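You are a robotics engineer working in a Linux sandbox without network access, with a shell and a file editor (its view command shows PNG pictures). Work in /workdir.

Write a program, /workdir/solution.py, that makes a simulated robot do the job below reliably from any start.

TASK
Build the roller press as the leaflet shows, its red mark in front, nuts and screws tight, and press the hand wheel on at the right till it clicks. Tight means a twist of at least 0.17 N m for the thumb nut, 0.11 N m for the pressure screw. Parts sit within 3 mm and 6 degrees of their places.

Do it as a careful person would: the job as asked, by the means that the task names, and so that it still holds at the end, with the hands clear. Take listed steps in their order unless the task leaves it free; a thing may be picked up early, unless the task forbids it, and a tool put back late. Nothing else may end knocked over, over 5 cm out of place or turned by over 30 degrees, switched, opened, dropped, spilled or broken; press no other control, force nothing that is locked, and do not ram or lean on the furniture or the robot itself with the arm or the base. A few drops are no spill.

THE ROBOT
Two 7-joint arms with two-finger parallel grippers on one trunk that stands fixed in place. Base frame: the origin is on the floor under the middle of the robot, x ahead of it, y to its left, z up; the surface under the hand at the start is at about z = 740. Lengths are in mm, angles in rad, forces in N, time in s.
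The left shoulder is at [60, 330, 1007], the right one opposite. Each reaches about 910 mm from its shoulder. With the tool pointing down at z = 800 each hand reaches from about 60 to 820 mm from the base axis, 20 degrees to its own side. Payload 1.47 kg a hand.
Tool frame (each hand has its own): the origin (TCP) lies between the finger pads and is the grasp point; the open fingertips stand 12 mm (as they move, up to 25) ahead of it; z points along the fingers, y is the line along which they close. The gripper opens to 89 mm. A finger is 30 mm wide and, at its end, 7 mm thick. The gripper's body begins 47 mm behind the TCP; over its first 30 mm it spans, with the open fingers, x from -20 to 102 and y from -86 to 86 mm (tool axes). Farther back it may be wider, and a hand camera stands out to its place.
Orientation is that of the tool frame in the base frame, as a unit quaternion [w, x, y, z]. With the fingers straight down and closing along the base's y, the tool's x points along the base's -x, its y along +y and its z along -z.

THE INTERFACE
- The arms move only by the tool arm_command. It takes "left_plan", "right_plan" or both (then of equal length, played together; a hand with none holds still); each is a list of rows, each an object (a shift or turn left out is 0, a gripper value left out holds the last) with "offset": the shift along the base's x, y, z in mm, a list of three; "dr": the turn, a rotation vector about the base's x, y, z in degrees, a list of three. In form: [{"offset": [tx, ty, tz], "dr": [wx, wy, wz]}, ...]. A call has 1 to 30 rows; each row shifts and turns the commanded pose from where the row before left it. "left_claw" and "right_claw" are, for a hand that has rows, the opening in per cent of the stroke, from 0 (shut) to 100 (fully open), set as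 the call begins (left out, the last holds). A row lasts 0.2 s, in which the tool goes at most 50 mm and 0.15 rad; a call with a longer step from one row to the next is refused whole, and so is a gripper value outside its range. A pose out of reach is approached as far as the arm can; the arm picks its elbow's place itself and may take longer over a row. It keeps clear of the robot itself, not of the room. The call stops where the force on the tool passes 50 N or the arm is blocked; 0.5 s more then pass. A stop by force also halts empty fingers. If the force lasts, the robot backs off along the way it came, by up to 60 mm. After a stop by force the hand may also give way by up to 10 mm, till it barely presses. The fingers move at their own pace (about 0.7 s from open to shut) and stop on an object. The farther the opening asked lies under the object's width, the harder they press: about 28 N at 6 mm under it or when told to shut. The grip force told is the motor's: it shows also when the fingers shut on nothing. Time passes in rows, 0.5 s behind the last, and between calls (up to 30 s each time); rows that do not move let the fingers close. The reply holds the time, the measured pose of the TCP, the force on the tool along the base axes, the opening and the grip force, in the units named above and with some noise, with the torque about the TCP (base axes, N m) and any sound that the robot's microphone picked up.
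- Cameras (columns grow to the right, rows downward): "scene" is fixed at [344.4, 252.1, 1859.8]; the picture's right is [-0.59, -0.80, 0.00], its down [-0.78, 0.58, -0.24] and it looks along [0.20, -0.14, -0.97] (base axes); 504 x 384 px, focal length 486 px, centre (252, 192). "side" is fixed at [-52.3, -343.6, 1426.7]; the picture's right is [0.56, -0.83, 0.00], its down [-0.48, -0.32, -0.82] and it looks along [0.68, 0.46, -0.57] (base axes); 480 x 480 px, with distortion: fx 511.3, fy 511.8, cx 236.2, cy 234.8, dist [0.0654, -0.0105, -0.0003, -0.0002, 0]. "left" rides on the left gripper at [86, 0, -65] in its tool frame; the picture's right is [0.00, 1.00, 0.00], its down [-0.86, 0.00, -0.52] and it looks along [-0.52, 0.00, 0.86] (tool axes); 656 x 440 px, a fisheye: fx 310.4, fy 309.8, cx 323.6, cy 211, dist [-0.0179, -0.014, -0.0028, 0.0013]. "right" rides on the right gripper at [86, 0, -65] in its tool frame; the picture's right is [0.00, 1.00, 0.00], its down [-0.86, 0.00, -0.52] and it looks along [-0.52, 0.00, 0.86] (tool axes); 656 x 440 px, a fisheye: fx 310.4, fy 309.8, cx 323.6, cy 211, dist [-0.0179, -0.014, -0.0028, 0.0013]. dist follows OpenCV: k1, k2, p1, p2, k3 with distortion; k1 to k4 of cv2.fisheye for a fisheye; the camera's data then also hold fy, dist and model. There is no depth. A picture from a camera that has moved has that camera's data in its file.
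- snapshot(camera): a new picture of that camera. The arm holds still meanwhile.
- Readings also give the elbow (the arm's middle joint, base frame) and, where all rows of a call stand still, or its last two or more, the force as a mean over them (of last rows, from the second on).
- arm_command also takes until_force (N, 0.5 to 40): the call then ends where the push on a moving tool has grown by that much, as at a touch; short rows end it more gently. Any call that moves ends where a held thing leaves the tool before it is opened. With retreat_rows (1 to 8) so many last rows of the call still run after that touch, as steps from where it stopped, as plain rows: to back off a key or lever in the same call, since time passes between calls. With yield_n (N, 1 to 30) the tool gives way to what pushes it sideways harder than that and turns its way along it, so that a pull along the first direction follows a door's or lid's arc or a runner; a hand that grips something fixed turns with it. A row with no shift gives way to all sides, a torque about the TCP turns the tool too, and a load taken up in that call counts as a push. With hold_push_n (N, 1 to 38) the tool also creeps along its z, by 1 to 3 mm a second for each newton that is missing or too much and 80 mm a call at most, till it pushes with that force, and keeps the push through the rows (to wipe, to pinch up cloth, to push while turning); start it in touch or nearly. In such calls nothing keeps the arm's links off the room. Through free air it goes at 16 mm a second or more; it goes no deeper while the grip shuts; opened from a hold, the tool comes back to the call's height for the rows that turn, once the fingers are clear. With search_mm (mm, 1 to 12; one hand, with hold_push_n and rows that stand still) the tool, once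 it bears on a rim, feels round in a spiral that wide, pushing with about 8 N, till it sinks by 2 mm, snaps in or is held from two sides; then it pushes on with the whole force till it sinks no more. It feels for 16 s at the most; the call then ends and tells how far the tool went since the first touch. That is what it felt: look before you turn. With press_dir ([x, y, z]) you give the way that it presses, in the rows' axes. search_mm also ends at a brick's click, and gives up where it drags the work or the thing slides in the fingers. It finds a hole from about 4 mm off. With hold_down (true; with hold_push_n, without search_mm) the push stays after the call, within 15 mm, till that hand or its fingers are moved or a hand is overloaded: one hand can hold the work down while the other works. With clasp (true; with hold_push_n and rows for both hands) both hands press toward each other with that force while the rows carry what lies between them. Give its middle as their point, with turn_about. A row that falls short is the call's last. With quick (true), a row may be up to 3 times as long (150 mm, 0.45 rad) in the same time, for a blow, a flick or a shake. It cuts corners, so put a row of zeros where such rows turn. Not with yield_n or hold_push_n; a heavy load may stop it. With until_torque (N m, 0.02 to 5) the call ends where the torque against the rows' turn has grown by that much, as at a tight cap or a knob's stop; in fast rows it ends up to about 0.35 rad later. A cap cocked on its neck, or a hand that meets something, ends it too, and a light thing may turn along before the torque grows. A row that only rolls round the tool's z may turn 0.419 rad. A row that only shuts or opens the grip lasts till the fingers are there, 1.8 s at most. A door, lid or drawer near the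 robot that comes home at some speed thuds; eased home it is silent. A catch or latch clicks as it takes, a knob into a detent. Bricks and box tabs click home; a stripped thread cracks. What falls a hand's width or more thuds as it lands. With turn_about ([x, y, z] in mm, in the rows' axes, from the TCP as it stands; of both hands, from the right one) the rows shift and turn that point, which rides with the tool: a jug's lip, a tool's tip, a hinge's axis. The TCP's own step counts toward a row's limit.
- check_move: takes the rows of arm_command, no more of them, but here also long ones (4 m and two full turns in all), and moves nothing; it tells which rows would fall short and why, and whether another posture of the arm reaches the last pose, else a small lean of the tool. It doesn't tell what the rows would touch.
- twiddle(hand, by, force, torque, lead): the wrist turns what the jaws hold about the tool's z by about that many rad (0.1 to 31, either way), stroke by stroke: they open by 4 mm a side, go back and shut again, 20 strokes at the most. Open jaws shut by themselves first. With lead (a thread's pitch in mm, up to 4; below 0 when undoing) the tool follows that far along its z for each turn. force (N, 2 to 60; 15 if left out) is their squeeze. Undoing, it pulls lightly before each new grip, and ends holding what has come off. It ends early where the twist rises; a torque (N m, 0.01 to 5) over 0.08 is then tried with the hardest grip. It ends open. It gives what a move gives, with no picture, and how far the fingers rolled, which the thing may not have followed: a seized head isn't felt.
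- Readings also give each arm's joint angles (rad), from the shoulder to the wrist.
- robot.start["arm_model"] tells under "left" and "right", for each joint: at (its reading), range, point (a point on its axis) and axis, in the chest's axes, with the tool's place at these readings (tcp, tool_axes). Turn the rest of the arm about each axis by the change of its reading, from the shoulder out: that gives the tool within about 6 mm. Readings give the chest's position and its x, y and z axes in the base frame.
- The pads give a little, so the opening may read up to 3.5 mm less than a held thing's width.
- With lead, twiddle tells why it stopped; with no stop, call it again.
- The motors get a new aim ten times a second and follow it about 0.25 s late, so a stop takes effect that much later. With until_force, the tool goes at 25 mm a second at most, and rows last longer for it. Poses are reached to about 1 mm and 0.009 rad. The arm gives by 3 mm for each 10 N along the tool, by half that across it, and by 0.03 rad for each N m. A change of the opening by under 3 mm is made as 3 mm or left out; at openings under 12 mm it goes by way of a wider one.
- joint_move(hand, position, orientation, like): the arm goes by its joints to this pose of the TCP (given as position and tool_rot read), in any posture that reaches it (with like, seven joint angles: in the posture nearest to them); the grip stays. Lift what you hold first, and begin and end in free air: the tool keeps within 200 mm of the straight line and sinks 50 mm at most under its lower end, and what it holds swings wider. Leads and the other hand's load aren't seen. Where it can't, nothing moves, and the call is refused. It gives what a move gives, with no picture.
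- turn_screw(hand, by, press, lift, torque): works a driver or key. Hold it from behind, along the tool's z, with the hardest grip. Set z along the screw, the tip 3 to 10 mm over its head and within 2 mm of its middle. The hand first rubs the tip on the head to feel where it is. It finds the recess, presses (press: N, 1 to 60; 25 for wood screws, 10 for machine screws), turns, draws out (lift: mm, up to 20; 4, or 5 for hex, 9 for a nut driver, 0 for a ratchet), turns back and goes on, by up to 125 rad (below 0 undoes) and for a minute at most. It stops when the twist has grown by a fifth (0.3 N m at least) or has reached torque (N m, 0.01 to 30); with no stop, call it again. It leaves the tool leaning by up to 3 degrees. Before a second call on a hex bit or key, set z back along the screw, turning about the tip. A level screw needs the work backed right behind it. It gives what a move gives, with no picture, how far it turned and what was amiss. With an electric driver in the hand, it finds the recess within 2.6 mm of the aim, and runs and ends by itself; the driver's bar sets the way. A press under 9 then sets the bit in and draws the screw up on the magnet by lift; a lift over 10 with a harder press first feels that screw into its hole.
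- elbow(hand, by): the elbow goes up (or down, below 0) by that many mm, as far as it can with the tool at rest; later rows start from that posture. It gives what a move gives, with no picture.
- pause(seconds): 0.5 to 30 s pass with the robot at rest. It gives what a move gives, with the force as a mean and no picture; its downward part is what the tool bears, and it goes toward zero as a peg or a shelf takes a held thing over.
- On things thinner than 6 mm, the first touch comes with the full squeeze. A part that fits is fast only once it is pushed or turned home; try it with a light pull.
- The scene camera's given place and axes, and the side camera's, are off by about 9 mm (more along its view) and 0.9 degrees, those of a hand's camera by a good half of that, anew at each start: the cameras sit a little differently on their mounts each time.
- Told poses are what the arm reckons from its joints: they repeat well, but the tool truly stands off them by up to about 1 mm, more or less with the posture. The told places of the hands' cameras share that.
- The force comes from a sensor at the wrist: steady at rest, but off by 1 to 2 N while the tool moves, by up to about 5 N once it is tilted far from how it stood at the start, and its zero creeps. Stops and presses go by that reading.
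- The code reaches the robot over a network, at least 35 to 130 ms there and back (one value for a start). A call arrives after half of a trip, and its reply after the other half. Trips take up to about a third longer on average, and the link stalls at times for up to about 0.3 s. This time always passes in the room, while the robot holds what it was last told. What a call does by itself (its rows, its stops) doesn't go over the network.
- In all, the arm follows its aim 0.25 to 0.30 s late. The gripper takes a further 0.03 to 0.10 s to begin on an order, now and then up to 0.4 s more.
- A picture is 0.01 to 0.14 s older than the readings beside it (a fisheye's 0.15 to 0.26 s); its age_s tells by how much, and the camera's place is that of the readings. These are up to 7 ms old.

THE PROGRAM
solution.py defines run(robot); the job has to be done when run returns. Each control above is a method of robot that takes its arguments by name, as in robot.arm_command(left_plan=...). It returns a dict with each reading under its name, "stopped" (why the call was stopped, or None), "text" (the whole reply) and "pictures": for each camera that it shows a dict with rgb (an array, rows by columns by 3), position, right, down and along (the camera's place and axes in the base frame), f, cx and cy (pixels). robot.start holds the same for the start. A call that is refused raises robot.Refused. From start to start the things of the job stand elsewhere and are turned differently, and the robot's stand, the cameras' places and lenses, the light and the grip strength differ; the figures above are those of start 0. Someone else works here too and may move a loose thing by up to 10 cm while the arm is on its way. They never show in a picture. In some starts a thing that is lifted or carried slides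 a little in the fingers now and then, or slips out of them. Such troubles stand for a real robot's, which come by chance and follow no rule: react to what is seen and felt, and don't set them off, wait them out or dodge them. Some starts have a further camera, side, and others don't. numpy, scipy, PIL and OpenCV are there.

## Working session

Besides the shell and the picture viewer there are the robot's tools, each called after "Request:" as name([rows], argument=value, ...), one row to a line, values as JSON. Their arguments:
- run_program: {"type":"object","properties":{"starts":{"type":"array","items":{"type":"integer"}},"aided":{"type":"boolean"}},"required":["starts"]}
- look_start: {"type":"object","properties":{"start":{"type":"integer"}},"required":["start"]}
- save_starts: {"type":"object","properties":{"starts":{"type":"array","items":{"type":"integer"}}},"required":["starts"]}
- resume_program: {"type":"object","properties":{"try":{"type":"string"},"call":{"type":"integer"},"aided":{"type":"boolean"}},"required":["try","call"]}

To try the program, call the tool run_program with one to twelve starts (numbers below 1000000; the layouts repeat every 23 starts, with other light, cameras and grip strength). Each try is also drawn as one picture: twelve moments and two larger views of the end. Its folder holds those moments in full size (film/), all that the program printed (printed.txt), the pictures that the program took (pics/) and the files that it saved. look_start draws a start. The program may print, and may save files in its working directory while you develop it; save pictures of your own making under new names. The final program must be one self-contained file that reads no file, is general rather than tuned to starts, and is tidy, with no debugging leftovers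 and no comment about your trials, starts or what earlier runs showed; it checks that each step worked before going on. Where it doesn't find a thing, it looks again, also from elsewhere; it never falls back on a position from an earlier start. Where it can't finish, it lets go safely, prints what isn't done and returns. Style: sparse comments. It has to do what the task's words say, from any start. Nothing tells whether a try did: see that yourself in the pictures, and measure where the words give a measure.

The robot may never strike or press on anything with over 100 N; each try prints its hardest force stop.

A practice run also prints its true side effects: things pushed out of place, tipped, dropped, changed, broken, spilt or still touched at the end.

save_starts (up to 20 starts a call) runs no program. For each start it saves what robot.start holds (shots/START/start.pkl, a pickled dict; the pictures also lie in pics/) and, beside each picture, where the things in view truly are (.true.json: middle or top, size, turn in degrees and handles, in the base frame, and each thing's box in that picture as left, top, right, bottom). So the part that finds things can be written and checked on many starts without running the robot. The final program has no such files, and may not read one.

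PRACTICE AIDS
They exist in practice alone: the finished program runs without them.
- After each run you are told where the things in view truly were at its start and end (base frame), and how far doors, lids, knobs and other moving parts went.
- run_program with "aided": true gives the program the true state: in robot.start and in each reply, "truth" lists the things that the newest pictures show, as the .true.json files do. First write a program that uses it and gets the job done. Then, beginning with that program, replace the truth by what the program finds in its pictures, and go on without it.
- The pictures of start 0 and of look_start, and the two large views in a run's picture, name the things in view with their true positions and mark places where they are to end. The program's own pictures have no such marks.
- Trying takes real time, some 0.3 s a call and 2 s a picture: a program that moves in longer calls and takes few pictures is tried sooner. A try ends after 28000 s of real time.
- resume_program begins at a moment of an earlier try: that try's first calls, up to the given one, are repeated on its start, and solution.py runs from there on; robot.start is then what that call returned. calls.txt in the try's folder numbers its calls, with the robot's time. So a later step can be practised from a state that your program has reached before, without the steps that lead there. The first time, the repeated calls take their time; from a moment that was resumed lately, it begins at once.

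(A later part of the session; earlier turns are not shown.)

```bash
cd /workdir/dev && ls -la && wc -l p*.py && cat p9_job.py
```

```text
total 163924
drwxr-xr-x 3 agent agent      4096 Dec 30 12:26 .
drwxr-xr-x 7 agent agent      4096 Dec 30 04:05 ..
-rw-r--r-- 1 agent agent       528 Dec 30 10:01 build.py
-rw-r--r-- 1 agent agent       976 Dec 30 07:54 c1.py
-rw-r--r-- 1 agent agent       464 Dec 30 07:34 d_fine.py
-rw-r--r-- 1 agent agent       946 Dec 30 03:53 d_proxy.py
-rw-r--r-- 1 agent agent      2200 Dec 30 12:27 d_run.py
-rw-r--r-- 1 agent agent      1012 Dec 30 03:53 d_survey.py
-rw-r--r-- 1 agent agent      1154 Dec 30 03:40 dims.json
-rw-r--r-- 1 agent agent      2459 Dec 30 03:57 dv.py
-rw-r--r-- 1 agent agent       765 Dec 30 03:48 g1.py
-rw-r--r-- 1 agent agent      2007 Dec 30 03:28 geo.py
-rw-r--r-- 1 agent agent       584 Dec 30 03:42 k1.py
-rw-r--r-- 1 agent agent      3877 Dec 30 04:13 lay0.pkl
-rw-r--r-- 1 agent agent      3877 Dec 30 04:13 lay12.pkl
-rw-r--r-- 1 agent agent      3877 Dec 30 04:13 lay13.pkl
-rw-r--r-- 1 agent agent      3877 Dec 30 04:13 lay19.pkl
-rw-r--r-- 1 agent agent      3877 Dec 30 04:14 lay5.pkl
-rw-r--r-- 1 agent agent      3877 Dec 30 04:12 lay6.pkl
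-rw-r--r-- 1 agent agent      3877 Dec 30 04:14 lay8.pkl
-rw-r--r-- 1 agent agent      3877 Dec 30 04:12 lay9.pkl
-rw-r--r-- 1 agent agent       981 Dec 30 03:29 leaf.py
-rw-r--r-- 1 agent agent      1664 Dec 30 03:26 lib0.py
-rw-r--r-- 1 agent agent      1398 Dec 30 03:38 m1.py
-rw-r--r-- 1 agent agent 160353434 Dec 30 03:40 m2.pkl
-rw-r--r-- 1 agent agent      2320 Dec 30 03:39 m2.py
-rw-r--r-- 1 agent agent      4389 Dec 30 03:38 meas.py
-rw-r--r-- 1 agent agent       972 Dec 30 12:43 o1.txt
-rw-r--r-- 1 agent agent       809 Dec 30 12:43 o2.txt
drwxr-xr-x 3 agent agent      4096 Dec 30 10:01 old
-rw-r--r-- 1 agent agent      7023 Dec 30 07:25 p1_geometry.py
-rw-r--r-- 1 agent agent      6602 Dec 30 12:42 p2_parts.py
-rw-r--r-- 1 agent agent     13685 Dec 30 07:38 p3_vision.py
-rw-r--r-- 1 agent agent      2632 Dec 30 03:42 p4_kin.py
-rw-r--r-- 1 agent agent      8078 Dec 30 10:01 p5_arm.py
-rw-r--r-- 1 agent agent      9813 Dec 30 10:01 p6_find.py
-rw-r--r-- 1 agent agent     12466 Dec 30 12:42 p7_plan.py
-rw-r--r-- 1 agent agent      8013 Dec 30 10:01 p8_bench.py
-rw-r--r-- 1 agent agent     20835 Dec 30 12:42 p9_job.py
-rw-r--r-- 1 agent agent       583 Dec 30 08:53 pl.py
-rw-r--r-- 1 agent agent      1310 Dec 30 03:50 r1.py
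-rw-r--r-- 1 agent agent       243 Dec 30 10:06 s1.py
-rw-r--r-- 1 agent agent       845 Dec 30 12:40 s2.py
-rw-r--r-- 1 agent agent      2922 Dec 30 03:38 shapes.py
-rw-r--r-- 1 agent agent   7136077 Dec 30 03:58 stats.pkl
-rw-r--r-- 1 agent agent      4204 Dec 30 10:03 sv0.pkl
-rw-r--r-- 1 agent agent      4204 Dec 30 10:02 sv12.pkl
-rw-r--r-- 1 agent agent      4204 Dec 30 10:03 sv13.pkl
-rw-r--r-- 1 agent agent      4204 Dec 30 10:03 sv19.pkl
-rw-r--r-- 1 agent agent      4204 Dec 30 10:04 sv5.pkl
-rw-r--r-- 1 agent agent      4204 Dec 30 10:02 sv6.pkl
-rw-r--r-- 1 agent agent      4204 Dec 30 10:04 sv8.pkl
-rw-r--r-- 1 agent agent      4204 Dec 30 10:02 sv9.pkl
-rw-r--r-- 1 agent agent       518 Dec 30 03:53 t1.py
-rw-r--r-- 1 agent agent      1125 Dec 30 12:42 t10.py
-rw-r--r-- 1 agent agent      1153 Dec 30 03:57 t2.py
-rw-r--r-- 1 agent agent      1338 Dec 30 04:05 t3.py
-rw-r--r-- 1 agent agent       268 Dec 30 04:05 t4.py
-rw-r--r-- 1 agent agent       736 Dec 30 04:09 t5.py
-rw-r--r-- 1 agent agent      1382 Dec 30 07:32 t6.py
-rw-r--r-- 1 agent agent      1199 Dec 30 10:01 t7.py
-rw-r--r-- 1 agent agent       673 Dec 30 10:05 t8.py
-rw-r--r-- 1 agent agent      1214 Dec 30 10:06 t9.py
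-rw-r--r-- 1 agent agent      2171 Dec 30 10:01 tr.py
  193 p1_geometry.py
  118 p2_parts.py
  265 p3_vision.py
   55 p4_kin.py
  166 p5_arm.py
  199 p6_find.py
  234 p7_plan.py
  163 p8_bench.py
  405 p9_job.py
   11 pl.py
 1809 total


# ---------------------------------------------------------------- the work

def backed(T, by):
    return T @ shift(z=-by)


class Job(Bench):
    """Handles the parts. Each step raises Trouble where a check fails, and is then begun anew."""

    def __init__(self, robot):
        super().__init__(robot)
        self.placed, self.vacated, self.shunned = {}, [], []

    def persist(self, action, *arguments):
        trouble = None
        for _ in range(8):
            try:
                if trouble and self.base:
                    self.recover(trouble)
                return action(*arguments)
            except Trouble as new:
                print(f"{new}: looking again")
                if new.lost in self.parts:
                    self.parts.remove(new.lost)
                trouble = new
        raise trouble

    def recover(self, trouble):
        """Frees the hands and takes a new look at the place of the trouble."""
        where = trouble.lost.centre if trouble.lost else (self.busy or self.arms[0]).pose[:3, 3]
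        self.free_hands()
        self.update(self.look_around([*where[:2], BOARD + 20]), 0.5)

    def free_hands(self):
        for arm in sorted(self.arms, key=lambda a: a is not self.busy):
            arm.aim = arm.pose
            arm.follow([], 4)
            arm.ease()
            if arm.held:
                self.put_down(arm, arm.taken_from)
            elif self.room(arm, arm.pose) < 10:
                arm.move(backed(arm.aim, 25), 10)

    # ------------------------------------------------------------ taking and putting down

    def take(self, part, plan):
        arm = plan.arm
        self.travel(arm, moved(backed(part.pose @ plan.take, 25), 15 * Z), plan.opening)
        if follow_up(arm.look(), [part], (4, 4, 0.3, 0.1, 0.1, 5), self.parts, 24) < 0.4:
            self.shunned.append(part.pose @ plan.take)
            raise Trouble(f"the {part.kind.name} is not where it was", part)
        T = part.pose @ plan.take
        arm.move(backed(T, 25))
        if arm.advance(T[:3, 2], (T - arm.pose)[:3, 3] @ T[:3, 2], 5, 8) > 2.5:
            self.shunned.append(T)
            raise Trouble(f"the fingers met something at the {part.kind.name}", part)
        arm.grip(max(plan.width - 8, 0))
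        if not -4 < arm.width - plan.width < 2:
            arm.grip(plan.opening)
            self.shunned.append(T)
            raise Trouble(f"the fingers did not close on the {part.kind.name}", part)
        if part.kind in (CHEEK, BEARING, NUT) and part.level:
            self.vacated.append(part.centre[:2])
        off = (inv(T) @ arm.pose)[:3, 3] * [1, 0, 1]
        arm.held, arm.hold, arm.held_width, arm.taken_from = part, inv(plan.take @ shift(*off)), arm.width, part.pose
        if not arm.shift(25 * Z, 8) and arm.stopped:
            raise Trouble(f"the {part.kind.name} was not lifted: {arm.stopped}")

    def find_held(self, arm, view):
        """Sees how the part sits in the fingers, where it may have slid or swung."""
        part, others, first = arm.held, self.others(arm.held), arm.held.pose
        best, seen = fit([view], [part], (0.4, 0.15, 0.2, 0.5, 0.7, 0.5), others, (5, 3, 2, 2), axes=arm.pose)
        if best < 0.7:
            best += 0.1
            pads = arm.pose @ shift(z=finger_reach(arm.width) - 10)
            for down, degrees in itertools.product((0, 3, 6, 10), (0, -6, 6, -14, 14, -25, 25)):
                trial = Part(part.kind, moved(pads @ turn(Y, degrees) @ inv(pads) @ first, -down * Z))
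                share, count = fit([view], [trial], (1.5, 0.15, 1.5, 0.5, 4, 0.5), others, (6, 4, 3, 2), axes=arm.pose)
                score = share * min(1, 1.2 * count / max(seen, 1)) - 0.003 * down - 0.001 * abs(degrees)
                if score > best:
                    best, part.pose = score, trial.pose
        arm.hold = inv(arm.pose) @ part.pose

    def put_down(self, arm, T):
        part = arm.held
        self.travel(arm, moved(T @ inv(arm.hold), 30 * Z))
        self.find_held(arm, arm.look())
        arm.place(moved(nearest_likeness(part.kind, T, part.pose) @ inv(arm.hold), 16 * Z))
        arm.advance(-Z, 22, 2.5, 4)
        self.release(arm)
        part.pose = pose([*part.pose[:2, 3], T[2, 3]], part.pose)

    def release(self, arm):
        arm.ease()
        arm.held = None
        arm.grip(arm.held_width + 7)
        arm.move(backed(arm.aim, 28), 10, rest=1)

    def relay(self, parts, goal):
        """Puts a part down anew, where and how it can best be taken to its goal."""
        best, obstacles = (np.inf,), self.parts + self.fixed
        for part in parts:
            kind, others = part.kind, [o for o in obstacles if o is not part]
            spots = [s for s in self.vacated if clearance(STAND.shape, shift(*s, BOARD + 35), self.others(part)) > 20]
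            spots = sorted(spots, key=lambda s: dist(s, (part.centre + goal.pose[:3, 3])[:2] / 2))[:4]
            for spot, rest in itertools.product(spots, kind.rests[kind in IN_A_STAND:]):
                for yaw in np.arange(0, kind.period(rest), 45):
                    there = Part(kind, lying(kind, rest, spot, yaw))
                    if best[0] < 6 or clearance(kind.shape, there.pose, self.others(part)) < 10:
                        continue
                    onward = plan_move(there, goal, self.arms, others, min(10, best[0]))
                    cost = onward.cost if onward else 20 + tipping(there, goal) / 10
                    if onward or tipping(there, goal) < tipping(part, goal) - 30:
                        plan = plan_move(part, Goal(there.pose, lean=62), self.arms, obstacles, min(16, best[0] - cost), self.shunned)
                        best = (cost + plan.cost, part, plan) if plan else best
        if len(best) == 1:
            raise Trouble(f"no way was found to take the {parts[0].kind.name}")
        _, part, plan = best
        self.take(part, plan)
        self.put_down(plan.arm, plan.leave @ inv(plan.take))
        self.update(self.look_around(part.centre), 0.5)

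    # ------------------------------------------------------------ fitting parts in

    def sight(self, arm, seat):
        """Looks at the held part and at the press, and gives the tool's pose with the part in its seat."""
        view = arm.look()
        self.find_held(arm, view)
        before = self.base.pose
        share, count = self.find_press([view])
        if share < 0.35 and count > 300:
            self.move_press(before)
            raise Trouble("the press is not where it was")
        return nearest_likeness(arm.held.kind, self.base.pose @ seat, arm.held.pose) @ inv(arm.hold)

    def line_up(self, arm, seat, back):
        for _ in range(3):
            T = moved(self.sight(arm, seat), back)
            close = np.linalg.norm(np.cross((T - arm.pose)[:3, 3], unit(back))) < 2.5 and np.linalg.norm(rotvec(T, arm.pose)) < 0.03
            arm.place(T)
            if close:
                return

    def short_of(self, part, seat, way):
        return float((apply(self.base.pose @ seat, part.shape.centre) - part.centre) @ way)

    def enter(self, arm, seat, goal, depth):
        """Gets the held part so deep into its guides: lined up by sight, then by what it feels and by trying beside that."""
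        way = goal.way
        for radius in (0.9, 1.4, 2.0):
            self.line_up(arm, seat, -way * (goal.entry + 3))
            arm.follow([], 2)
            over, free, end = arm.pose, arm.force, arm.pose[:3, 3] @ way + 3 + depth
            beside = [apply(turn(way, a), radius * unit(np.cross(way, self.base.pose[:3, 0]))) for a in (0, 180, 90, 270, 45, 225, 135, 315)]
            for _ in range(12):
                if arm.advance(way, end - arm.pose[:3, 3] @ way, 1, 4) < 0.6:
                    return
                arm.shift(1.5 * way, rest=2)
                push = arm.force - free
                aside = push - way * (push @ way)
                if -push @ way < 2:
                    continue
                arm.shift(-2.5 * way)
                if np.linalg.norm(aside) > 1.5:
                    arm.shift(aside / 7 + 0.4 * unit(aside))
                elif beside:
                    arm.place(moved(over, beside.pop(0) + way * ((arm.pose - over)[:3, 3] @ way)))
            arm.move(over, 5)
        raise Trouble(f"the {arm.held.kind.name} did not go in")

    def insert(self, plan, seat, goal):
        arm, part, way = plan.arm, plan.arm.held, goal.way
        T = moved(plan.leave, -way * (goal.entry + 12))
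        self.travel(arm, moved(T, Z * max(BOARD + 138 - apply(T @ arm.hold, part.shape.corners)[:, 2].min(), 0)))
        T = self.sight(arm, seat)
        hand = hand_shape(round(arm.width))
        if clearance(hand, moved(T, -way * plan.drop), self.others(part)) < -1 or reach_cost(arm, T, -way * goal.entry) == np.inf:
            raise Trouble(f"the {part.kind.name} has slid too far in the fingers")
        arm.move(moved(T, -way * (goal.entry + 12)), 20, rest=1)
        for _ in range(3):
            self.enter(arm, seat, goal, np.clip(goal.entry - 4, 2.5, 7))
            if self.short_of(part, seat, way) > max(plan.drop, 3) + 1:
                arm.advance(way, self.short_of(part, seat, way) - max(plan.drop, 3), 5, 8, yield_n=3)
            if not plan.drop:
                arm.advance(way, 6, 1.5, 5)
            arm.aim = arm.pose
            short = self.short_of(part, seat, way)
            if short < plan.drop + 2.2:
                return self.release(arm)
            arm.shift(-way * (goal.entry + 6 - short), 8, rest=1)
        raise Trouble(f"the {part.kind.name} did not go home")

    def inspect(self, part, views):
        """How a part in the press is seen to stand, and how well."""
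        found = []
        for lift in (0, 5, 10, 15, 20):
            trial = Part(part.kind, moved(part.pose, lift * Z))
            share, _ = fit(views, [trial], (1, 1, 1, 1.5, 1.5, 1.5), self.others(part), (5, 3, 2, 2))
            found.append((share - 0.1 * (lift > 0), trial))
        return max(found, key=lambda f: f[0])

    def confirm(self, arm, part):
        """Makes sure by sight that a part has come to rest in its seat."""
        for look in (lambda: [arm.look()], lambda: self.look_around(part.centre, 190)):
            views = look()
            self.find_press(views, without=part)
            share, seen = self.inspect(part, views)
            if share > 0.3 and dist(seen.centre, part.centre) < 2.5:
                return
        part.seat, part.pose, part.level = None, seen.pose, False
        raise Trouble(f"the {part.kind.name} is not in its seat", part if share < 0.3 else None)

    def fit_in(self, step):
        seat = moved(step.seat, -step.fasten * np.array(step.way))
        for _ in range(4):
            if not self.loose(step.kind):
                self.search(step.kind)
            goal = Goal(self.base.pose @ seat, step.entry - step.fasten, step.drop, self.base.pose[:3, :3] @ step.way)
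            parts = [p for p in self.loose(step.kind) if np.all(abs(apply(inv(self.base.pose), p.centre)[:2]) < (95, 85))]
            parts, best = parts or self.loose(step.kind), None
            for part in parts:
                plan = plan_move(part, goal, self.arms, self.parts + self.fixed, best[1].cost if best else 10, self.shunned)
                best = (part, plan) if plan else best
            if best:
                part, plan = best
                self.take(part, plan)
                self.insert(plan, seat, goal)
                part.seat, part.pose = seat, self.base.pose @ seat
                self.confirm(plan.arm, part)
                self.placed[step] = part
                return
            self.relay(parts, goal)
        raise Trouble(f"the {step.kind.name} could not be laid the right way")

    # ------------------------------------------------------------ the base

    def drag(self, stud, way, length, turning, lift=0):
        """Pinches a stud, lifts it and draws it along; the base follows, and turns by about so many degrees."""
        def at(side):
            return self.base.pose @ shift(*stud, 102) @ turn(Z, np.degrees(np.arctan2(way[1], way[0])) + side) @ DOWN

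        by = self.base.pose[:3, :2] @ way * length
        arm, side = min(itertools.product(self.arms, (90, 270)), key=lambda o: (
            reach_cost(o[0], moved(at(o[1]), 60 * Z), by) + (o[0] is not self.busy) + abs(o[0].yawing_to(at(o[1])) or 0) / 400))
        self.travel(arm, moved(at(side), 66 * Z), 26)
        if follow_up(arm.look(), [self.base], (4, 4, 0.3, 0.1, 0.1, 3), self.parts, 24) < 0.4:
            raise Trouble("the base is not where it was")
        arm.move(moved(at(side), 54 * Z))
        if arm.advance(-Z, 54, 5, 8) > 3:
            raise Trouble("the fingers met a stud")
        arm.grip(0)
        start = arm.pose[:3, 3]
        arm.follow([moved(arm.aim, lift * Z)] + between(moved(arm.aim, lift * Z), moved(arm.aim, by + lift * Z), 5), until_force=25)
        arm.shift(-Z * max(arm.pose[2, 3] - start[2], 0), 3, rest=1)
        arm.ease()
        arm.grip(26)
        pivot = shift(*arm.pose[:2, 3])
        dragged = moved(self.base.pose, (arm.pose[:3, 3] - start) * [1, 1, 0])
        arm.shift(66 * Z, 20, rest=1)
        view = arm.look()
        trials = [Part(BASE, pivot @ turn(Z, turning + a) @ inv(pivot) @ dragged) for a in (0, -2, 2, -4, 4, -7, 7, -10, 10)]
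        self.base.pose = max(trials, key=lambda p: fit([view], [p], (2, 2, 0.3, 0.1, 0.1, 2), self.others(self.base))[0]).pose

    def square_base(self):
        """Slides the base to a good place on the board, with its mark in front."""
        for strokes_done in range(30):
            others = self.others(self.base)
            goal = min((self.board @ shift(x, y) for x in range(-80, 81, 20) for y in range(-20, 21, 10)),
                       key=lambda T: place_cost(T, self.arms, others) + dist(T, self.board) / 60)
            if abs(wrap(yaw_of(self.base.pose) - yaw_of(goal))) < 4.5 and (
                    place_cost(self.base.pose, self.arms, others) < place_cost(goal, self.arms, others) + 2):
                if strokes_done:
                    self.update(self.look_around(self.base.pose[:3, 3], 290), 0.5)
                return
            on_board = inv(self.board) @ self.base.pose
            foot = max(apply(on_board, FEET), key=lambda f: abs(f[0]))
            if abs(foot[0]) > self.half[0] + 2:
                stud = max(STUDS, key=lambda s: apply(on_board, [*s, 0]) @ (foot - on_board[:3, 3]))
                self.drag(stud, -np.sign(foot[0]) * on_board[0, :2], abs(foot[0]) - self.half[0] + 18, 0, lift=8)
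            else:
                self.drag(*next_stroke(self.base, goal, others, (inv(goal) @ self.board)[0, 3] + self.half[0] * np.array([-1, 1])))
        raise Trouble("the base did not turn")

    # ------------------------------------------------------------ nuts, screws and wheel

    def straddle(self, part, height, yaws):
        """Sets open fingers upright round a nut's or screw's head, with the TCP at a height over its foot."""
        def at(yaw):
            return self.base.pose @ shift(*part.seat[:3, 3] + height * Z) @ turn(Z, yaw) @ DOWN

        def cost(arm, yaw):
            q = arm.kinematics.solve(moved(at(yaw), 30 * Z))
            return np.inf if arm.kinematics.room(q) < 0.08 else abs(q[6]) / 4 + 10 * max(1 - q[3], 0) + 0.5 * (arm is not self.busy)

        arm, yaw = min(itertools.product(self.arms, yaws), key=lambda o: cost(*o))
        self.travel(arm, moved(at(yaw), 30 * Z), part.kind.pinches[0][2] + 12)
        self.find_press([arm.look()], without=part)
        arm.place(moved(at(yaw), 16 * Z))
        if arm.advance(-Z, (arm.pose - at(yaw))[2, 3], 4, 6) > 2:
            raise Trouble(f"the fingers met something at the {part.kind.name}")
        return arm

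    def screw_down(self, step):
        part = self.placed[step]
        arm = self.straddle(part, 28 if step.kind is NUT else 66, range(0, 360, 30))
        lowest = arm.pose[2, 3] - (part.seat - step.seat)[2, 3] - (1.8 if step.kind is NUT else 4)
        for _ in range(6):
            arm.twiddle(float(np.clip(2 * np.pi * (arm.pose[2, 3] - lowest), 1, 31)), lead=1, torque=0.25, force=30)
            firm = "twist" in (arm.stopped or "")
            if firm or arm.pose[2, 3] < lowest + 0.5:
                break
        arm.ease()
        arm.shift(30 * Z, 10, rest=1)
        part.seat, view = step.seat, arm.look()
        self.find_press([view], without=part)
        high = self.inspect(part, [view])[1].centre[2] - part.centre[2]
        if high > 3:
            part.seat = moved(step.seat, min(high, step.fasten) * Z)
        if high > 3 or step.kind is SCREW and not firm:
            raise Trouble(f"the {part.kind.name} is not screwed down")

    def wring(self, step):
        """Tightens a nut further with the fingertips pressing the bridge down, and gives the twist that it then bears."""
        arm = self.straddle(self.placed[step], 27.5, (120, 300))
        top, twists = arm.pose, []
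        for pushing in (True, True, False):
            arm.move(top)
            arm.follow([], 2)
            free = arm.moment[2]
            arm.grip(0)
            if pushing:
                arm.follow([top @ turn(Z, a) for a in range(3, 61, 3)], hold_push_n=7)
                arm.ease()
            else:
                for _ in range(6):
                    arm.follow([arm.aim @ turn(Z, 2), arm.aim @ turn(Z, 4)])
                    twists.append(arm.moment[2] - free)
            arm.grip(34)
        arm.shift(30 * Z, 10, rest=1)
        print("twist", np.round(twists, 2))

    def touch(self, arm, point, way):
        """Brings shut fingertips, from above and outside, against a point of an upright face of the press."""
        def at(lean, side):
            z = -Z * np.cos(np.radians(lean)) + way * np.sin(np.radians(lean))
            x = side * unit(np.cross(way, Z))
            R = np.array([x, np.cross(z, x), z]).T
            return pose(apply(self.base.pose, point) - R @ [0, 7 * np.sign(R[:, 1] @ way), finger_reach(0)], R)

        def cost(lean, side):
            gap = clearance(hand_shape(0), moved(at(lean, side), -4 * way), self.parts + self.fixed)
            return reach_cost(arm, at(lean, side), 60 * Z - 20 * way) + abs(lean - 55) / 20 + 2 * max(3 - gap, 0)

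        how = min(itertools.product((45, 50, 55, 60, 65), (1, -1)), key=lambda o: cost(*o))
        self.travel(arm, moved(at(*how), -25 * way), 0, alone=False)
        self.find_press([arm.look()])
        arm.place(moved(at(*how), -8 * way))
        if arm.advance(way, 16, 1.5, 3) < 1:
            raise Trouble("the fingertips did not meet the shaft's end")

    def press_wheel(self):
        """Squeezes wheel and shaft between both hands until the wheel snaps on."""
        (left, right), way = self.arms, self.base.pose[:3, 1]
        self.touch(right, (0, -108.5, SHAFT), way)
        self.touch(left, (0, 77, SHAFT), -way)
        heard = False
        for force in (12, 20, 26, 32, 38, 38):
            reply = left.call("arm_command", left_plan=[{}] * 8, right_plan=[{}] * 8, clasp=True, hold_push_n=force)
            for arm in self.arms:
                arm.read(reply)
            heard = any(word in reply["text"] for word in ("snap", "click"))
            if heard:
                break
        for arm in (right, left):
            arm.ease()
        for arm, side in ((right, -1), (left, 1)):
            arm.shift(25 * side * way, 10)
        self.park()
        if not heard:
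            raise Trouble("the wheel did not click")
        self.placed[HAND_WHEEL].seat = HAND_WHEEL.seat

    # ------------------------------------------------------------ the whole job

    def check(self):
        views = self.look_around(apply(self.base.pose, 70 * Z), 260)
        self.find_press(views)
        for part in self.press()[1:]:
            share, seen = self.inspect(part, views)
            if share > 0.4 and dist(seen.centre, part.centre) > 3:
                print(f"Not done: a {part.kind.name} seems {dist(seen.centre, part.centre):.0f} mm off its seat")

    def tasks(self):
        tasks = [("find the parts", self.survey), ("square the base", self.square_base)]
        for step in [*FRAME, *NUTS, *SCREWS, HAND_WHEEL]:
            tasks.append((f"fit a {step.kind.name}", self.fit_in, step))
            if step in NUTS + SCREWS:
                tasks.append((f"screw a {step.kind.name} down", self.screw_down, step))
            if step is NUTS[-1]:
                tasks += [("tighten a thumb nut", self.wring, nut) for nut in NUTS]
            if step is SCREWS[-1]:
                tasks += [("tighten a pressure screw", self.screw_down, screw) for screw in SCREWS[::-1]]
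        return tasks + [("press the hand wheel on", self.press_wheel), ("check the press", self.check)]
```

```bash
cd /workdir/dev && cat p8_bench.py p7_plan.py; cat build.py s1.py
```

```text
# ---------------------------------------------------------------- keeping track of the table

SURVEY = {"left": [((630, 470), 330, 200, 20), ((630, 150), 330, 165, 22), ((600, 130), 290, 50, 5), ((600, 380), 290, 280, 5),
                   ((560, 480), 300, 110, 15)],
          "right": [((630, -250), 320, 170, 20), ((630, -40), 320, 200, 22), ((600, -130), 280, 310, 5), ((600, -200), 280, 80, 5)]}
PARKED = {"left": flat(400, 480, 1020, 200) @ DOWN, "right": flat(400, -480, 1020, 160) @ DOWN}


class Bench:
    """The two arms, and what is known of the things before them."""

    def __init__(self, robot):
        self.arms = [Arm(robot, side) for side in ("left", "right")]
        self.parts, self.fixed, self.base, self.busy = [], [], None, None
        self.board = self.half = None

    def others(self, *parts):
        return [p for p in self.parts if p not in parts]

    def loose(self, kind):
        return [p for p in self.parts if p.kind is kind and p.seat is None]

    def missing(self, kind):
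        return kind.count - sum(p.kind is kind for p in self.parts)

    def press(self):
        return [self.base] + [p for p in self.parts if p.seat is not None]

    def room(self, arm, T, opening=None):
        obstacles = self.others(arm.held) + self.fixed
        gap = clearance(hand_shape(round(arm.width), opening and round(opening)), T, obstacles)
        return min(gap, clearance(arm.held.shape, T @ arm.hold, obstacles)) if arm.held else gap

    def travel(self, arm, T, opening=None, alone=True):
        """Brings the tool to T: up, across as low as is safe, and down. The other arm makes way, unless it is to stay."""
        if alone and self.busy not in (None, arm):
            self.travel(self.busy, PARKED[self.busy.side], alone=False)
        self.busy = arm
        step, yawing, kinematics = 30 if arm.held else 45, arm.yawing_to(T), arm.kinematics

        def raised(P, z):
            P = moved(P, Z * max(z - P[2, 3], 0))
            for _ in range(25):
                q = kinematics.solve(P)
                if q is not None and q[3] > 0.66:
                    break
                P = moved(P, 6 * unit((kinematics.shoulder - P[:3, 3]) * [1, 1, 0]))
            return P

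        for z in np.arange(min(arm.aim[2, 3], T[2, 3], 1090), 1100, 15):
            A, B = raised(arm.aim, z), raised(T, z)
            across = between(A, B, step, yawing)
            if all(self.room(arm, P, opening) > 18 for P in [A, *across]):
                break
        if opening is not None and abs(opening - arm.width) > 2 and self.room(arm, arm.aim, opening) < 18:
            arm.move(A)
        if not arm.follow(between(arm.aim, A, 30) + [A] + across + [B] + between(B, T, 25), 1, opening):
            if arm.stopped:
                raise Trouble(f"the {arm.side} arm was stopped on its way: {arm.stopped}")
            arm.swing_to(B)
            if not arm.move(T, rest=1):
                raise Trouble(f"the {arm.side} arm did not get where it was sent")

    def park(self):
        for arm in sorted(self.arms, key=lambda a: a is not self.busy):
            self.travel(arm, PARKED[arm.side], alone=False)
        self.busy = None

    def overview(self, aside=0):
        views = []
        for arm in self.arms:
            for (x, y), distance, yaw, lean in SURVEY[arm.side]:
                self.travel(arm, arm.viewing(np.array([x - aside, y, BOARD]), distance, yaw + aside / 2, lean), 89)
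                views.append(arm.look())
        return views

    def look_around(self, point, distance=250):
        """Views of a place from up to three sides."""
        def poses(arm):
            found = {}
            for yaw, more, lean in itertools.product(range(0, 360, 20), (0, 40, 80), (10, 25)):
                T = arm.viewing(np.asarray(point), distance + more, yaw, lean)
                if yaw not in found and arm.kinematics.room(arm.kinematics.solve(T)) > 0.2 and self.room(arm, T, 89) > 22:
                    found[yaw] = T
            return found

        arm, found = max(((arm, poses(arm)) for arm in self.arms), key=lambda o: len(o[1]) + 2 * (o[0] is self.busy))
        yaws = max(itertools.combinations(found, min(3, len(found))),
                   key=lambda c: min([abs(wrap(a - b)) for a, b in itertools.combinations(c, 2)], default=0))
        views = []
        for T in sorted((found[yaw] for yaw in yaws), key=lambda T: arm.kinematics.solve(T)[6]):
            self.travel(arm, T, 89)
            views.append(arm.look())
        return views

    def survey(self):
        """Looks over the table, learns how the cameras sit, and finds the parts."""
        for arm in self.arms[::-1]:
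            arm.swing_to(PARKED[arm.side])
        self.parts, self.fixed, views, large = [], [], self.overview(), []
        area = within(*find_board(views), -4)
        for kind in (BASE, CHEEK, DRIVE, ROLLER, RUNNER):
            large += hunt(kind, kind.count, views, large, area, alone=True)
        adjust(views, large, (None, 5, 3, 3, 2))
        self.board, self.half = find_board(views)
        for margin, kind in itertools.product((-4, 40), KINDS):
            self.parts += hunt(kind, self.missing(kind), views, self.parts, within(self.board, self.half, margin))
        adjust(views, self.parts, (4, 3, 2, 2))
        for part in self.parts:
            part.pose, part.level = levelled(part), True
            settle(part, views, self.parts)
        if self.missing(BASE):
            raise Trouble("the base was not found")
        self.base = self.loose(BASE)[0]
        face_mark(self.base, views)
        self.fixed = surroundings(self.board, self.half, views, self.parts) + find_stands(self.loose(SCREW), views, self.parts)

    def find_press(self, views, without=None):
        press = [p for p in self.press() if p is not without]
        share, count = fit(views, press, (3, 3, 0.4, 0.1, 0.1, 2), self.parts, expected=levelled(self.base))
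        self.move_press(self.base.pose)
        return share, count

    def move_press(self, T):
        self.base.pose = T
        for part in self.press()[1:]:
            part.pose = T @ part.seat

    def update(self, views, sure):
        """Forgets the loose parts that the views show to be gone, and seeks all that are missing."""
        area, before = within(self.board, self.half, 110), self.base.pose
        share, count = self.find_press(views)
        if count < 400 or share < 0.4:
            self.move_press(before)
        if count >= 400 and share < 0.4:
            for base in hunt(BASE, 1, views, self.others(*self.press()), area):
                face_mark(base, views)
                self.move_press(base.pose)
                if self.find_press(views)[0] < share + 0.1:
                    self.move_press(before)
        for part in self.others(*self.press()):
            trial = Part(part.kind, part.pose)
            share, count = fit(views, [trial], LEVEL, self.others(part), (4, 3, 2, 2))
            if count > 3 * part.shape.radius:
                if share * min(1, 0.2 + 1.3 * colour_share(views, trial, self.others(part))) < 0.3:
                    self.parts.remove(part)
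        on_press = within(self.base.pose, (95, 85), 10)
        levels = [(BOARD, area), (TABLE, area & ~within(self.board, self.half, -10)), (BOARD + 14, on_press), (BOARD + 63.6, on_press)]
        for kind in KINDS[1:]:
            found = [p for level, cells in levels for p in hunt(kind, self.missing(kind), views, self.parts, cells, level=level)]
            for part in sorted(found, key=lambda p: -p.quality):
                if self.missing(kind) and part.quality > sure and not any(overlap(part, p) for p in self.parts):
                    self.parts.append(part)

    def search(self, kind):
        """Looks over the whole table for a part that is missing."""
        for aside in (0, 50, -30):
            self.update(self.overview(aside), 0.4)
            if self.loose(kind):
                return
        raise Trouble(f"no {kind.name} was found")


# ---------------------------------------------------------------- choosing grasps

class Fixture:
    """Something that stays where it is and must not be touched."""

    def __init__(self, solid, T):
        self.shape, self.pose, self.centre = Shape([solid], step=100), T, apply(T, solid.ends.mean((0, 1)))


def surroundings(frame, half, views, parts):
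    """The board, the table, the leaflet's room behind the board, and boxes round whatever lies beside it."""
    (a, b), low = half, TABLE - BOARD
    solids = [box((-a, a), (-b, b), (-40, 0)), box((-a - 60, 600), (-900, 900), (-40, low)),
              Prism([(a + 45, low), (a + 400, low), (a + 400, 300), (a + 215, 300)], 1, -900, 900)]
    maps = np.array([from_above(v, np.where(v.covered(parts)[..., None], np.nan, v.tint - v.arm.table), TABLE) for v in views])
    bare = np.all(abs(maps) < [0.14, 0.25, 0.8], -1).any(0)
    beside = within(frame, (a - 5, b + 200)) & ~within(frame, half, 12)
    labels, count = ndimage.label(ndimage.binary_opening(beside & ~bare & np.isfinite(maps[..., 0]).any(0), iterations=3))
    for label in range(1, count + 1):
        x, y = ((GRID[labels == label] - frame[:2, 3]) @ frame[:2, :2]).T
        solids.append(box((x.min() - 6, x.max() + 6), (y.min() - 6, y.max() + 6), (low, 90)))
    return [Fixture(solid, frame) for solid in solids]


def clearance(shape, T, obstacles):
    """About the least distance of a shape from the obstacles, up to 30."""
    least, middle = 30.0, apply(T, shape.centre)
    for o in obstacles:
        if dist(middle, o.centre) < shape.radius + o.shape.radius + least:
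            across = inv(o.pose) @ T
            for points, other in ((apply(across, shape.skin), o.shape), (apply(inv(across), o.shape.skin), shape)):
                near = np.all((points > other.lo - least) & (points < other.hi + least), 1)
                if near.any():
                    least = min(least, other.depth(points[near]).min())
    return least


def likenesses(kind, T):
    """All poses in which a part looks as it does at T."""
    if kind.round_axis is None:
        return [T @ twin for twin in kind.twins]
    own, axis = np.eye(3)[kind.round_axis], T[:3, kind.round_axis]
    level = unit(np.cross(axis, Z)) if abs(axis[2]) < 0.9 else X
    spin = np.degrees(np.arctan2(np.cross(T[:3, 0], level) @ axis, T[:3, 0] @ level))
    return [T @ turn(own, spin + a) @ twin for twin in kind.twins for a in range(0, 360, 15 if abs(axis[2]) < 0.9 else 30)]


def nearest_likeness(kind, T, to):
    """The pose that looks like T and is least turned from the other."""
    best = min((T @ twin for twin in kind.twins),
               key=lambda L: np.linalg.norm(rotvec(L, to)) if kind.round_axis is None else
               angle(L[:3, kind.round_axis], to[:3, kind.round_axis]))
    if kind.round_axis is None:
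        return best
    a, b = to[:3, kind.round_axis], best[:3, kind.round_axis]
    return pose(best[:3, 3], turn(np.cross(a, b), angle(a, b)) @ to)


@functools.lru_cache(None)
def grips(kind):
    """For each direction of the tool on the part: the width, and its poses there with their costs, the best first."""
    families, tried = [], []
    pad = np.stack(np.meshgrid(np.arange(-14.0, 15, 2), 0.0, np.arange(-35.0, 0, 2)), -1).reshape(-1, 3)
    for middle, closing, width in kind.pinches:
        tip, hand, found = finger_reach(width), hand_shape(round(min(width + 8, 89))), []
        for y, degrees in itertools.product((closing, -closing), range(0, 360, 15)):
            z = apply(turn(closing, degrees), -Z)
            R, poses = np.array([np.cross(y, z), y, z]).T, []
            alike = [L @ pose(middle, R) for L in likenesses(kind, SAME)]
            if any(np.allclose(L, T, atol=0.01) for L in alike for T in tried):
                continue
            tried.append(pose(middle, R))
            for bite, slide in itertools.product((13, 10, 7, 4, 1, -2, -5), (0, -6, 6, -11, 11)):
                G = pose(middle + R @ [slide, 0, bite - tip], R)
                touching = [apply(G, pad + [0, side * (width / 2 - 0.8), tip]) for side in (-1, 1)]
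                touching = min((P[kind.shape.depth(P) < 0] for P in touching), key=len)
                if len(touching) >= 14 and clearance(hand, G, [Part(kind, SAME)]) > 1.5:
                    poses.append((len(touching), abs((touching.mean(0) - middle) @ R[:, 0]), abs(slide), G))
            found.append(poses)
        most = max(p[0] for poses in found for p in poses)
        families += [(width, sorted(((2 * (1 - n / most) + 0.08 * off + 0.02 * slide, G) for n, off, slide, G in poses),
                                    key=lambda p: p[0])) for poses in found if poses]
    return families


@dataclasses.dataclass
class Goal:
    """Where a part is to go: it comes in along way from entry mm off, and may be let fall for the last drop mm."""
    pose: np.ndarray
    entry: float = 0.0
    drop: float = 0.0
    way: np.ndarray = dataclasses.field(default_factory=lambda: -Z)
    lean: float = 50.0


@dataclasses.dataclass
class Plan:
    cost: float
    arm: Arm
    take: np.ndarray
    leave: np.ndarray
    width: float
    opening: float
    drop: float


def tipping(part, goal):
    """By how many degrees a part has to be tipped to stand as at its goal."""
    return angle(nearest_up(part, goal.pose), Z)


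def reach_cost(arm, T, by):
    room = min(arm.kinematics.room(arm.kinematics.solve(P)) for P in (T, moved(T, by)))
    return 4 * max(0.35 - room, 0) if room > 0.08 else np.inf


def plan_move(part, goal, arms, obstacles, limit, shunned=()):
    """The best way to take a part and bring it to its goal with one hand, or None. shunned: grasps that have failed."""
    kind, others = part.kind, [o for o in obstacles if o is not part]
    bottom = apply(part.pose, part.shape.corners)[:, 2].min()
    under = [Fixture(box((-60, 60), (-60, 60), (-30, 0)), shift(*part.centre[:2], bottom))] * (kind is BRIDGE)

    def taking(T, width):
        for extra in (14, 7):
            hand = hand_shape(round(width), round(min(width + extra, 89)))
            gap = clearance(hand, T, others + under)
            if gap > 0.7 and clearance(hand, moved(T, 25 * Z), others) > 0.7:
                failures = sum(dist(S[:3, 3], T[:3, 3]) < 5 and angle(S[:3, 2], T[:3, 2]) < 20 for S in shunned)
                return 0.3 * max(3 - gap, 0) + 0.5 * (extra < 10) + 2 * failures, min(width + extra, 89)
        return np.inf, 0

    def leaving(T, width):
        hand = hand_shape(round(width), round(min(width + 7, 89)))
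        for drop in np.arange(0, goal.drop + 1, 2):
            gap = clearance(hand, moved(T, -drop * goal.way), others)
            if gap > 1 and all(clearance(hand, moved(T, -d * goal.way), others) > 1 for d in (drop + 20, drop + 45)):
                return 0.3 * max(3 - gap, 0) + 0.1 * drop, drop
        return np.inf, 0

    class End:
        """One end of the move for one direction of the tool on the part."""

        def __init__(self, T, G, most, scale, by, judge):
            leans = [(angle((L @ G)[:3, 2], -Z), L) for L in likenesses(kind, T)]
            self.ways = sorted((((a / scale) ** 2, L) for a, L in leans if a < most), key=lambda w: w[0])
            self.least = self.ways[0][0] if self.ways else np.inf
            self.reach = functools.lru_cache(None)(lambda arm, i: reach_cost(arm, self.ways[i][1] @ G, by))
            self.judge = judge

        def best(self, arm, G, width, limit):
            found = np.inf, None, 0
            for i, (lean, L) in enumerate(self.ways):
                if lean < limit and lean + self.reach(arm, i) < limit:
                    cost, detail = self.judge(L @ G, width)
                    if lean + self.reach(arm, i) + cost < limit:
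                        found = lean + self.reach(arm, i) + cost, L @ G, detail
                        limit = found[0] - 0.15
            return found

    options = [(End(part.pose, poses[0][1], 62, 30, 55 * Z, taking),
                End(goal.pose, poses[0][1], goal.lean, 24, -goal.way * (goal.entry + 12), leaving), width, poses)
               for width, poses in grips(kind)]
    best = None
    for start, end, width, poses in sorted(options, key=lambda o: o[0].least + o[1].least):
        for (cost, G), arm in itertools.product(poses, arms):
            first, take, opening = start.best(arm, G, width, limit - cost - end.least)
            second, leave, drop = end.best(arm, G, width, limit - cost - first)
            if cost + first + second < limit:
                best = Plan(cost + first + second, arm, inv(part.pose) @ take, leave, width, opening, drop)
                limit = best.cost - 0.1
    return best


def place_cost(T, arms, obstacles):
    """How badly a place suits the base: its studs must be in reach of an upright hand, and the parts clear of it."""
    def bend(arm, x, y):
        q = arm.kinematics.solve(T @ shift(x, y, 175) @ HALF_TURN @ DOWN)
        return 0 if q is None else q[3]

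    least = min(max(bend(arm, x, y) for arm in arms) for x, y in STUDS)
    return 10 * max(0.95 - least, 0) + max(25 - clearance(BASE.shape, T, obstacles), 0) / 8


def strokes(spread=95.0):
    """For each stud and direction, where the base comes as that stud is dragged: x, y and yaw after each 8 mm, in its own frame.
    spread: about how far from its middle the base bears on the board."""
    ways = np.array([(stud, (np.cos(a), np.sin(a))) for stud in STUDS for a in np.arange(24) * np.pi / 12])
    studs, along = (ways[:, i] @ [1, 1j] for i in (0, 1))
    yaw, states = np.zeros(len(ways)), []
    for length in range(2, 57, 2):
        yaw = yaw + 2 * (along / (studs * np.exp(1j * yaw))).imag * abs(studs) ** 2 / (spread ** 2 + abs(studs) ** 2)
        states.append((studs + length * along - studs * np.exp(1j * yaw), yaw))
    places, yaws = (np.array(s[3::4]).T for s in zip(*states))
    return ways, places, yaws


def next_stroke(base, goal, obstacles, edges):
    """The stud, direction, length and turn of the first of the strokes that bring the base to its goal, clear of the obstacles
    and with its feet between the edges (x in the goal's frame)."""
    taken = np.zeros((720, 720), np.uint8)
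    for part in obstacles:
        for hull in np.split((apply(inv(goal) @ part.pose, part.shape.skin)[:, :2] + 360).astype(np.int32), part.shape.cuts):
            cv2.fillConvexPoly(taken, cv2.convexHull(hull), 1)
            cv2.polylines(taken, [cv2.convexHull(hull)], True, 1, 9 if part.kind is CHEEK else 1)
    free = ndimage.distance_transform_edt(taken.T == 0)
    rim = np.vstack([e[0] for e in rectangle((-95, 95), (-85, 85), 0, 8)] + [BASE.shape.corners[:4]])
    gaps = np.array([np.min([free[x:x + 441:3, y:y + 441:3] for x, y in np.round(apply(turn(Z, a), rim)[:, :2] + 140).astype(int)], 0)
                     for a in range(0, 180, 2)])
    ways, places, yaws = strokes()
    start = inv(goal) @ base.pose
    at, yaw, cost, first = np.array([start[:2, 3] @ [1, 1j]]), np.radians([yaw_of(start)]), np.zeros(1), None
    best = np.inf, 0
    for _ in range(26):
        at, yaw = at[:, None, None] + places * np.exp(1j * yaw)[:, None, None], yaw[:, None, None] + yaws
        i, j = (np.clip(np.round((c + 220) / 3), 0, 146).astype(int) for c in (at.real, at.imag))
        gap = gaps[np.round(np.degrees(yaw) / 2).astype(int) % 90, i, j]
        stance = FEET[0][0] * abs(np.cos(yaw)) + FEET[0][1] * abs(np.sin(yaw))
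        beyond = np.maximum(edges[0] - at.real, at.real - edges[1]) + stance
        cost = (cost[:, None, None] + 1 + np.cumsum(0.03 + 4 * np.exp(-gap / 4) + 0.02 * np.maximum(beyond + 6, 0) ** 2, 2)).ravel()
        at, yaw = at.ravel(), yaw.ravel()
        first = np.arange(yaws.size) if first is None else np.repeat(first, yaws.size)
        askew = abs(wrap(np.degrees(yaw)))
        total = cost + np.maximum(askew - 2, 0) + np.maximum(abs(at) - 20, 0) / 10
        best = min(best, (total.min(), first[total.argmin()]))
        order = np.argsort(cost + askew / 7 + abs(at) / 100)[:30000]
        _, keep = np.unique(np.round(np.c_[at.real / 10, at.imag / 5, np.degrees(yaw) / 4][order]) @ [1, 1e2, 1e4], return_index=True)
        keep = order[np.sort(keep)[:400]]
        at, yaw, cost, first = at[keep], yaw[keep], cost[keep], first[keep]
        if cost.min() > best[0]:
            break
    way, steps = divmod(best[1], yaws.shape[1])
    return ways[way][0], ways[way][1], 8 * (steps + 1), np.degrees(yaws[way, steps])
import sys,glob,zlib,base64
# build.py script.py [run call]
s=''.join(open(f).read() for f in sorted(glob.glob('/workdir/dev/p[1-9]_*.py')))+open('/workdir/dev/d_proxy.py').read()+open('/workdir/dev/d_run.py').read()+open(sys.argv[1]).read()
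st,call='',0
if len(sys.argv)>2:
    call=int(sys.argv[3]);f=glob.glob(f'/workdir/runs/{sys.argv[2]}*/state_{call}.pkl')[0];st=base64.b64encode(zlib.compress(open(f,'rb').read())).decode()
open('/workdir/solution.py','w').write(s+f'\nSTATE={st!r}\nCALL={call}\n');compile(s,'s','exec')
STOP = 99
def script(b, R):
    tasks = b.tasks()
    for i in range(getattr(b, 'done', 0), min(STOP, len(tasks))):
        b.done = i; mark(b, '%d %s' % (i, tasks[i][0])); b.persist(*tasks[i][1:])
    b.done = i + 1; mark(b, 'end'); b.park()
```

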